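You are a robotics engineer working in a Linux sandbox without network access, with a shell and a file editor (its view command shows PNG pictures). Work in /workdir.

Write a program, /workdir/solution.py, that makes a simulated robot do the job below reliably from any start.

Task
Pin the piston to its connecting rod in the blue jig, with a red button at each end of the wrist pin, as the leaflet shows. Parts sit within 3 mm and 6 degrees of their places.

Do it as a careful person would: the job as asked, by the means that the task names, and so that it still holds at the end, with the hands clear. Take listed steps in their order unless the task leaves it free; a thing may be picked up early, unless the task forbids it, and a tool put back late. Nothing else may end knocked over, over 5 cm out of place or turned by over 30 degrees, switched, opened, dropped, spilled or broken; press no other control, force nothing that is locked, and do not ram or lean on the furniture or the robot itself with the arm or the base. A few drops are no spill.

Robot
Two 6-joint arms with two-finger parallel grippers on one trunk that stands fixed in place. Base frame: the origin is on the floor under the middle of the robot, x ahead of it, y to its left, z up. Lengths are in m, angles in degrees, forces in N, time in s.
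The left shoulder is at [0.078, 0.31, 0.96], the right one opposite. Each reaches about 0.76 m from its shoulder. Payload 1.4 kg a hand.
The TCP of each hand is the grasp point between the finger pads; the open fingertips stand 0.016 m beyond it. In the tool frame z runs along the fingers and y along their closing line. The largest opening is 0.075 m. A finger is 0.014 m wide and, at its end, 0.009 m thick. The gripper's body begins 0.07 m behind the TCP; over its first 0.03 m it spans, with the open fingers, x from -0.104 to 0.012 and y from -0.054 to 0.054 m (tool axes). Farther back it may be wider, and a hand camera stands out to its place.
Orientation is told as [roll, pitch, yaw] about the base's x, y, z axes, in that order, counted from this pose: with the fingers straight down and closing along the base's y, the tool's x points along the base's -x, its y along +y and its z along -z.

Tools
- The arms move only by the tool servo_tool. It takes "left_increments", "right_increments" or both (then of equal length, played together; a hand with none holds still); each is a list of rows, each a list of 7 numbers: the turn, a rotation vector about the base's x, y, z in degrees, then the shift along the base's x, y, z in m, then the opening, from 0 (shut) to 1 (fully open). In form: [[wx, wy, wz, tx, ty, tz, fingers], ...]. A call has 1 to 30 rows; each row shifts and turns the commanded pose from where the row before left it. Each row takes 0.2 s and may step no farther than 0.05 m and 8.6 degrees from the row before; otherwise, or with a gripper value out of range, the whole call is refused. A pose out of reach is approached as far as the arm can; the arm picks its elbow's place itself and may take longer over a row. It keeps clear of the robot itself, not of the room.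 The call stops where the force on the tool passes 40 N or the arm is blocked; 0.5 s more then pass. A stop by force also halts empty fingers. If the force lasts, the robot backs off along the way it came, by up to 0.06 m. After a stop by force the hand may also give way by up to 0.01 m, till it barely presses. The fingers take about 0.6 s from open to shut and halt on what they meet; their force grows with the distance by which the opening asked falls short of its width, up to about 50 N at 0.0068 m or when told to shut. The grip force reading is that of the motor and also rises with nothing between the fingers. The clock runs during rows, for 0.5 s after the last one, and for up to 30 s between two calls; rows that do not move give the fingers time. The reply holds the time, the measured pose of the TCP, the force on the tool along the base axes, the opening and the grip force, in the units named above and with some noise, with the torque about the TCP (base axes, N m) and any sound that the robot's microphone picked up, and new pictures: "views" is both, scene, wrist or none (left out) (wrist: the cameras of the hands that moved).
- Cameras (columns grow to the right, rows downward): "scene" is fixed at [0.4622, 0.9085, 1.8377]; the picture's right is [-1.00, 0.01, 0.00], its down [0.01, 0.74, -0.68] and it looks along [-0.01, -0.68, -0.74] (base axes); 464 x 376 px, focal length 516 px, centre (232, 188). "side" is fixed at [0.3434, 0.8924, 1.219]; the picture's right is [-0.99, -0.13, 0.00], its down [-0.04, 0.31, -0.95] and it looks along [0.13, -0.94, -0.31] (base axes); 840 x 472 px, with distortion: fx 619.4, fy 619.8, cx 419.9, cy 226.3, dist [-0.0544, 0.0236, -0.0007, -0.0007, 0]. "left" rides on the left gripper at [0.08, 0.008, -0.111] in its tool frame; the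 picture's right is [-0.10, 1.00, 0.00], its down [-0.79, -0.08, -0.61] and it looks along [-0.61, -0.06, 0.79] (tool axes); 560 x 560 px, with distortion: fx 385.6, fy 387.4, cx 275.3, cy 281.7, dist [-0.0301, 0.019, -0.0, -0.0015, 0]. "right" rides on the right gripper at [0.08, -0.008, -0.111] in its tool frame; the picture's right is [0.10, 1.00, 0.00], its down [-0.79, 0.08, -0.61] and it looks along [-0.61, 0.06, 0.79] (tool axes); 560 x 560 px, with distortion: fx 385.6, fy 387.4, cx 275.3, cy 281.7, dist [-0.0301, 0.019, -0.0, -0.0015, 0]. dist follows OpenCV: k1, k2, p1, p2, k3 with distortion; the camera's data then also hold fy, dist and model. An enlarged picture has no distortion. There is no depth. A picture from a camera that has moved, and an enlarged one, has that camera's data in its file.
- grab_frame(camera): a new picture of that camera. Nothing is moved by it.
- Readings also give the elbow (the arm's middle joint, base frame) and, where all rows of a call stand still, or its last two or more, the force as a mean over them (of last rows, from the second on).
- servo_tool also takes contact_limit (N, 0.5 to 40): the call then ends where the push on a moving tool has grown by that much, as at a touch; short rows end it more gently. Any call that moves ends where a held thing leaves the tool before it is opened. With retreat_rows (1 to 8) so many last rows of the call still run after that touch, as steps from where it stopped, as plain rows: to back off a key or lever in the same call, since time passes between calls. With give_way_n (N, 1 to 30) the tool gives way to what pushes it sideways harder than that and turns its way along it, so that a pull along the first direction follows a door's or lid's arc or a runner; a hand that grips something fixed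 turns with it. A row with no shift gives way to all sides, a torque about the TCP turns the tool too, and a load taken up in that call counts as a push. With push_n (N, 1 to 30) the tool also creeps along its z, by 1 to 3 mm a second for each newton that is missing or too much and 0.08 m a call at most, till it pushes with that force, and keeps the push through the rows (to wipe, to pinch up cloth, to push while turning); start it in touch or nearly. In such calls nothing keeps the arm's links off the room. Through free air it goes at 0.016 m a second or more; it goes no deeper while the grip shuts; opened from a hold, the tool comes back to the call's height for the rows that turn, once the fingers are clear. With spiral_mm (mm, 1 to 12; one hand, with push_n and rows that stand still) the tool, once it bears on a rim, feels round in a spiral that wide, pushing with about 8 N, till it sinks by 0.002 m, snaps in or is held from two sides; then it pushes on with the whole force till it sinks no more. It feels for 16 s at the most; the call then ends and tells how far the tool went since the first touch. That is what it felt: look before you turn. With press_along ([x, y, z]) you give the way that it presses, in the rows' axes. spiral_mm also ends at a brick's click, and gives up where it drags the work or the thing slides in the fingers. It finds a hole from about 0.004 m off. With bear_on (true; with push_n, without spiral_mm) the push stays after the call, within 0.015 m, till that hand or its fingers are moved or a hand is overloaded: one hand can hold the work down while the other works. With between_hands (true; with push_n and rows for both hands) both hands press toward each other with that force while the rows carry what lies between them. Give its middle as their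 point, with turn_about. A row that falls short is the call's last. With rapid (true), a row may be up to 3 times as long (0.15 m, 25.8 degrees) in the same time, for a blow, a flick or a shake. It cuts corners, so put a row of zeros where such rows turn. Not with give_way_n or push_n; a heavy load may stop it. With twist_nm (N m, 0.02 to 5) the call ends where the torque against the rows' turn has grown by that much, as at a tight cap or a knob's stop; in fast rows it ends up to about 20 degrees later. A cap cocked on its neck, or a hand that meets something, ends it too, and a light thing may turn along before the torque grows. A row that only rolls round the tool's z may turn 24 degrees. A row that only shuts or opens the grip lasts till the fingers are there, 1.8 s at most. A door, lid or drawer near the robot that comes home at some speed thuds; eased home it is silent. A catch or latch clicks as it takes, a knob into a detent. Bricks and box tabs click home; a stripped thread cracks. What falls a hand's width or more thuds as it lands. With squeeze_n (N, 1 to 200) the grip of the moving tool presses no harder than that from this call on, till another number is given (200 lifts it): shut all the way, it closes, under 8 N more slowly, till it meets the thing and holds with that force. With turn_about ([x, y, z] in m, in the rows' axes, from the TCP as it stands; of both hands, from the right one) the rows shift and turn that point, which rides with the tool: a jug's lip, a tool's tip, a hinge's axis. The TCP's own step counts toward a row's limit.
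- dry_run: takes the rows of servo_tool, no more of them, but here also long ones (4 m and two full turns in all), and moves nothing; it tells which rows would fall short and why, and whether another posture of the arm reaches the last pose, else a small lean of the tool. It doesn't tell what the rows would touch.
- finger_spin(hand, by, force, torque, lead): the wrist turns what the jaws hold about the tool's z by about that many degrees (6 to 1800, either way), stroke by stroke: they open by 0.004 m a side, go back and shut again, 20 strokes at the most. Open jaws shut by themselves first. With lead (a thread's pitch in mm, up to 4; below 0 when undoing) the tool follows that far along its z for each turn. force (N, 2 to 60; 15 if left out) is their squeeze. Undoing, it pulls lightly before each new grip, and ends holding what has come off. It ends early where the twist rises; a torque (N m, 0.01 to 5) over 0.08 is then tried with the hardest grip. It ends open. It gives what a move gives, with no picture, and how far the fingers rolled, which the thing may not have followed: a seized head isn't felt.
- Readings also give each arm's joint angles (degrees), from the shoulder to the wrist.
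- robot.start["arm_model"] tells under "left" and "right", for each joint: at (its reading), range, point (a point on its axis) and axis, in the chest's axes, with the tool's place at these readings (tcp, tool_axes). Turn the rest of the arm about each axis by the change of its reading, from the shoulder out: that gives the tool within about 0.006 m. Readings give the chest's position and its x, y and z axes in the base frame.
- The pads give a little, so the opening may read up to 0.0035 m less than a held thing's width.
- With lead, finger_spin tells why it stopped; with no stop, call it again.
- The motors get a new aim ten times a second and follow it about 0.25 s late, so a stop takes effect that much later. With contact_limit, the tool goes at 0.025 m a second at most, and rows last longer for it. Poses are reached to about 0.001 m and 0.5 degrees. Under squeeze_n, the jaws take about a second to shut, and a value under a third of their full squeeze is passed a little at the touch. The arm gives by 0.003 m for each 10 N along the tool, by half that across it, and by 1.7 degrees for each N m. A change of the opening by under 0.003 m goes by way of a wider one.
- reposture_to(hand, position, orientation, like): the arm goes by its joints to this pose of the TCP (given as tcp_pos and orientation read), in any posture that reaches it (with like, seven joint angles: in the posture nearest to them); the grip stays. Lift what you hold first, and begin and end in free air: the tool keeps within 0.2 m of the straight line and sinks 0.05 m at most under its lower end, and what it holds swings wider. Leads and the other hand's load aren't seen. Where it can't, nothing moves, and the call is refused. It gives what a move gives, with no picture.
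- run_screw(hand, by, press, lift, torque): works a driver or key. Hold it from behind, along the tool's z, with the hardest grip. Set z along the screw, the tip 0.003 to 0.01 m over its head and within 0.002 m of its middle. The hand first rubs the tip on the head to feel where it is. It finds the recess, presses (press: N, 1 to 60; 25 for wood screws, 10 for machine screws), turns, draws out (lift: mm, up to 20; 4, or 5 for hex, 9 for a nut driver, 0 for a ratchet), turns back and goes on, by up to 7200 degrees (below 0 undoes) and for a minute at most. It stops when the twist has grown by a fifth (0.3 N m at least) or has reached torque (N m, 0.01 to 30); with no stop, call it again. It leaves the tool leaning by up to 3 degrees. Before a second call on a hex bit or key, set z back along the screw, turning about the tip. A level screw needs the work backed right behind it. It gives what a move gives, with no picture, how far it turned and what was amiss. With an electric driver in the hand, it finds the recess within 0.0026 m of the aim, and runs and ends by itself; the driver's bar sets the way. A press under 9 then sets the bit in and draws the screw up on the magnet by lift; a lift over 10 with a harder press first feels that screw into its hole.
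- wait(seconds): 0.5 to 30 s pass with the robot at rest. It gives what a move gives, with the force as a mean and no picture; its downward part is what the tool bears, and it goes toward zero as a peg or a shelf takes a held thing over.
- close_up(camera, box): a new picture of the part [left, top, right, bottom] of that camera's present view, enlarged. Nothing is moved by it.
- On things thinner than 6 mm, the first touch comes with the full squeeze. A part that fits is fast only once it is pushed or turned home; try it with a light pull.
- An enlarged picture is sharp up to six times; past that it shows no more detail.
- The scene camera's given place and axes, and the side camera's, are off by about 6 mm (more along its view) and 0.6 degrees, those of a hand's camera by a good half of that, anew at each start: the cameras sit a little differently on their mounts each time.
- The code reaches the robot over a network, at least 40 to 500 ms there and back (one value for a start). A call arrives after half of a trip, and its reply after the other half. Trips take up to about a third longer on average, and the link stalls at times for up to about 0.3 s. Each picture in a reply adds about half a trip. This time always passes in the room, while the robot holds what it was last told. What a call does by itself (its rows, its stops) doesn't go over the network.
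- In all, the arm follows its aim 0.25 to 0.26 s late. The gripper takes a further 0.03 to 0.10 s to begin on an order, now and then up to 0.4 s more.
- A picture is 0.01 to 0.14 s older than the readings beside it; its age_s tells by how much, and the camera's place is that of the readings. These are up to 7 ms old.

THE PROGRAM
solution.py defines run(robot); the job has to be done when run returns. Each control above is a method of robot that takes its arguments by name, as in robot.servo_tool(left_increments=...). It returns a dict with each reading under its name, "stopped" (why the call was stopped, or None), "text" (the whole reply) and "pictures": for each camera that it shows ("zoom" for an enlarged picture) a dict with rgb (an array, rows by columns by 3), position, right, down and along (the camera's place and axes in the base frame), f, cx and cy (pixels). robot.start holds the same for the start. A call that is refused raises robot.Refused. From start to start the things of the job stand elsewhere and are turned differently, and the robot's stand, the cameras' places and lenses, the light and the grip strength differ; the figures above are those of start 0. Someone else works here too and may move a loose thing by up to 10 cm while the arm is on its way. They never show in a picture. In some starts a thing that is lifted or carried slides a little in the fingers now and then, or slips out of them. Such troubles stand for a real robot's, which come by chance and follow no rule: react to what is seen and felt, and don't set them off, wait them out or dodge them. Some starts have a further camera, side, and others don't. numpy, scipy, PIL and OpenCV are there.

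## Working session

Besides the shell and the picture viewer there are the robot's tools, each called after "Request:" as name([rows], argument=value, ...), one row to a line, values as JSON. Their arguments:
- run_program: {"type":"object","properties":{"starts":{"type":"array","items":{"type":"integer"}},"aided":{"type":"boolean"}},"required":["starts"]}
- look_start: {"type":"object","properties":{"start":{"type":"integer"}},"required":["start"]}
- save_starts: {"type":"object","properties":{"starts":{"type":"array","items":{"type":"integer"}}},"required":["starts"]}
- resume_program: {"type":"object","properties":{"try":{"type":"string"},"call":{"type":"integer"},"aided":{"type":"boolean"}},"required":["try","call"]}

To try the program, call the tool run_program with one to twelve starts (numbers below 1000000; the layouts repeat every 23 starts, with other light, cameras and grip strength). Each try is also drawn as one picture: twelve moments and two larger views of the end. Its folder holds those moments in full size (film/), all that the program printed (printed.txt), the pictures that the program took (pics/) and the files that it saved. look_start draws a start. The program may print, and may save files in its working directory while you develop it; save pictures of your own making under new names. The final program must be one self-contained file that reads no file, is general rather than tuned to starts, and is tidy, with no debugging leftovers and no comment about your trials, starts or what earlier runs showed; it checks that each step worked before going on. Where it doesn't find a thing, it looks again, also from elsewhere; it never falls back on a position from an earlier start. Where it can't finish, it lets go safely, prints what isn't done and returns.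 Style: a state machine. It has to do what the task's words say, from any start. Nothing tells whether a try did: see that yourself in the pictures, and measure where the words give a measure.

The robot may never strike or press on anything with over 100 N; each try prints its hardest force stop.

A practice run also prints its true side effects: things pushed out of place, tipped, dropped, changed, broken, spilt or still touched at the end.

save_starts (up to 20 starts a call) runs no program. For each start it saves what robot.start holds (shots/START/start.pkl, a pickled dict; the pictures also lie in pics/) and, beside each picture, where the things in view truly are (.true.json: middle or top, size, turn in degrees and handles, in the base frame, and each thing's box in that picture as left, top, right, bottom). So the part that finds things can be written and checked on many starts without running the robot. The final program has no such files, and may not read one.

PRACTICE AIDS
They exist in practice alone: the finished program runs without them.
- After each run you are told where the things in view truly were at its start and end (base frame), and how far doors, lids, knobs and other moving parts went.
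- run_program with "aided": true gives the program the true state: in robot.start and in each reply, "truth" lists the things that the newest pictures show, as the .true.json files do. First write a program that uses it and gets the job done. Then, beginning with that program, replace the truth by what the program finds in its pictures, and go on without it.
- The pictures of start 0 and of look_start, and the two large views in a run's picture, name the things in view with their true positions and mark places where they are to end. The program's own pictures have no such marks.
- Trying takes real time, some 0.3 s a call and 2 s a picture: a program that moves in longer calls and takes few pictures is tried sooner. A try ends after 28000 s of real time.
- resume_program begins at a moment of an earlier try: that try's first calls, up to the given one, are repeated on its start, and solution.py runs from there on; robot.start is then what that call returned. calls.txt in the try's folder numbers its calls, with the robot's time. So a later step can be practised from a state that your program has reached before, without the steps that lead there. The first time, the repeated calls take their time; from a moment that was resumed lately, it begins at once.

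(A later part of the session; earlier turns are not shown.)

View /workdir/pics/ends.png

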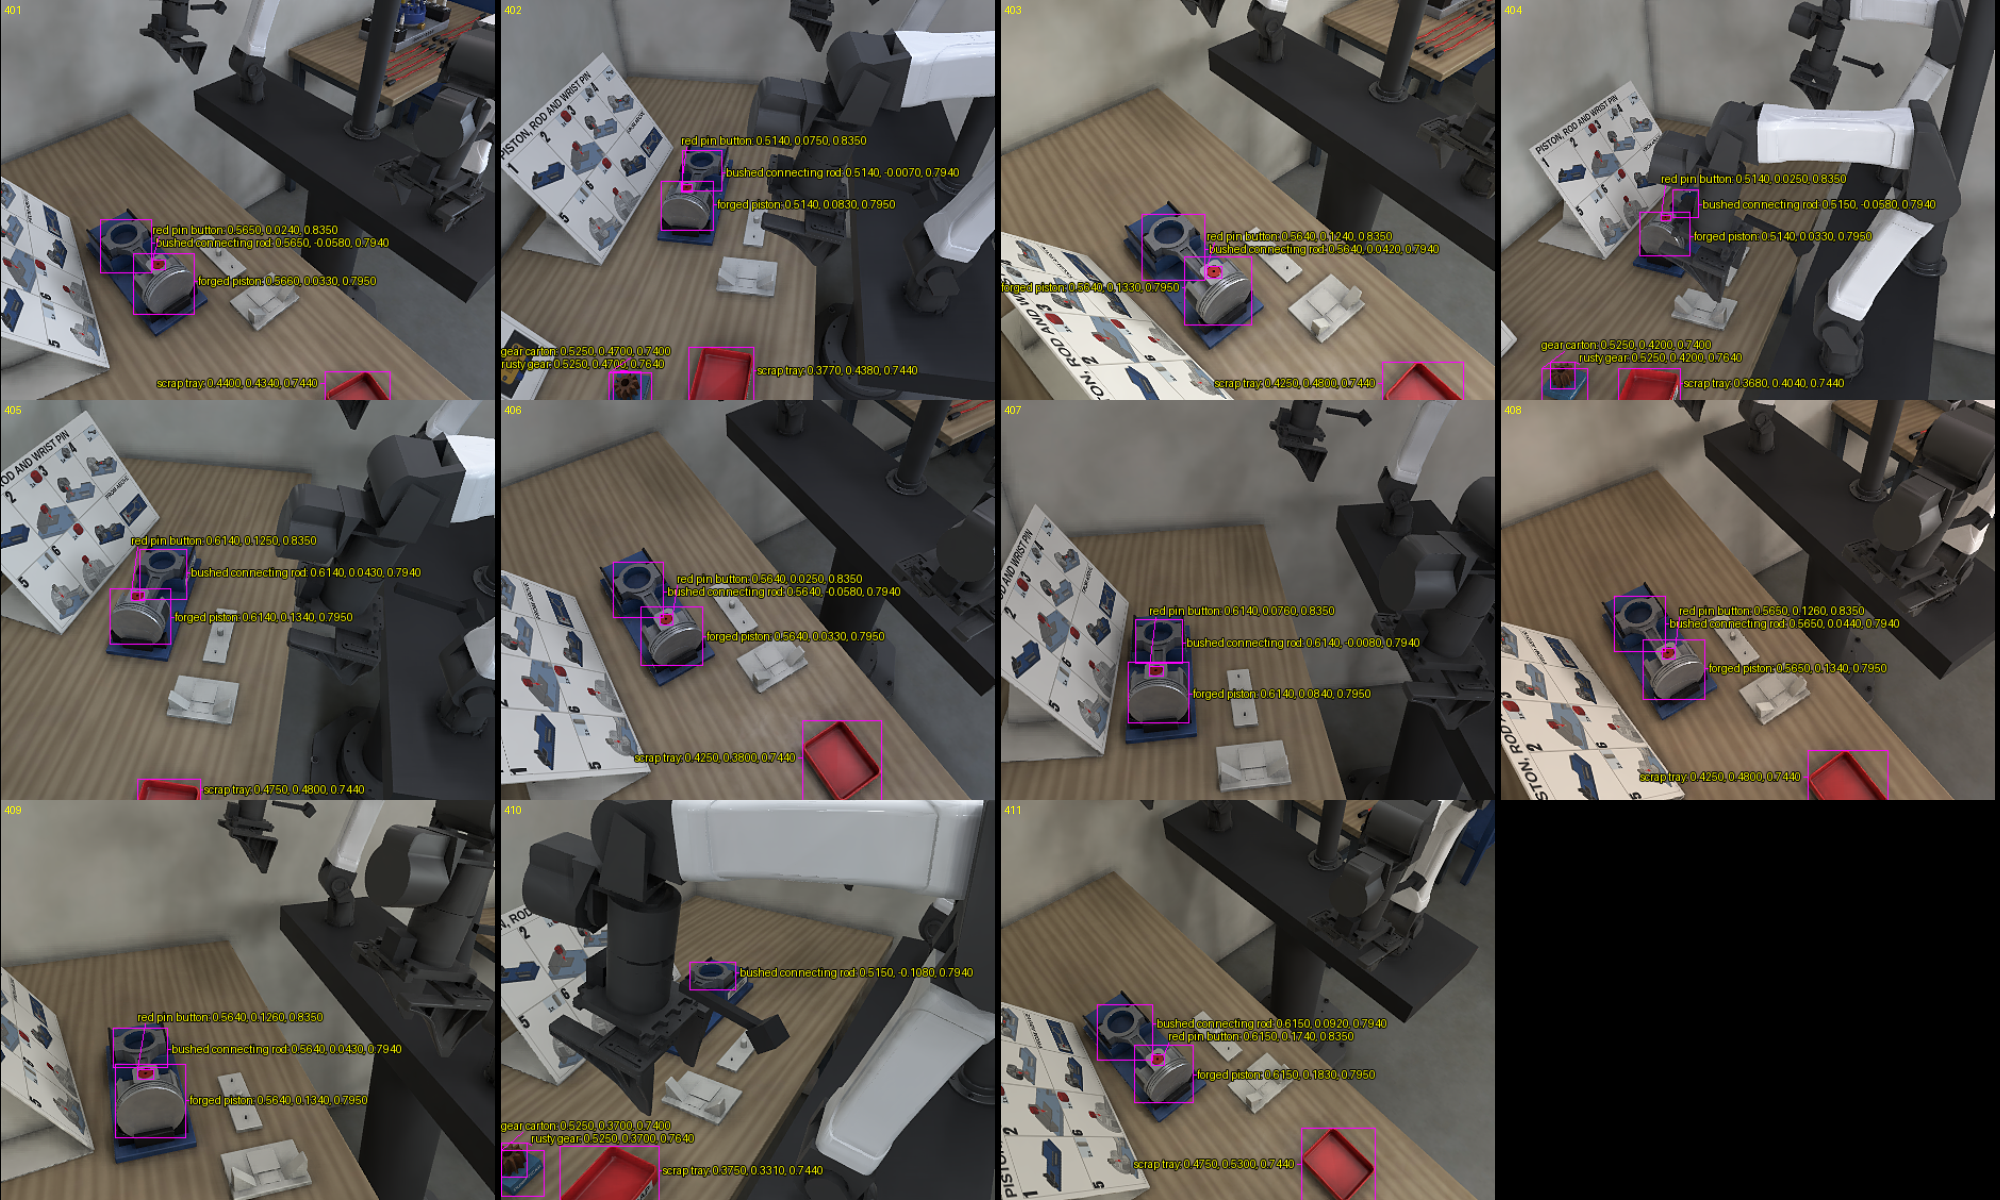

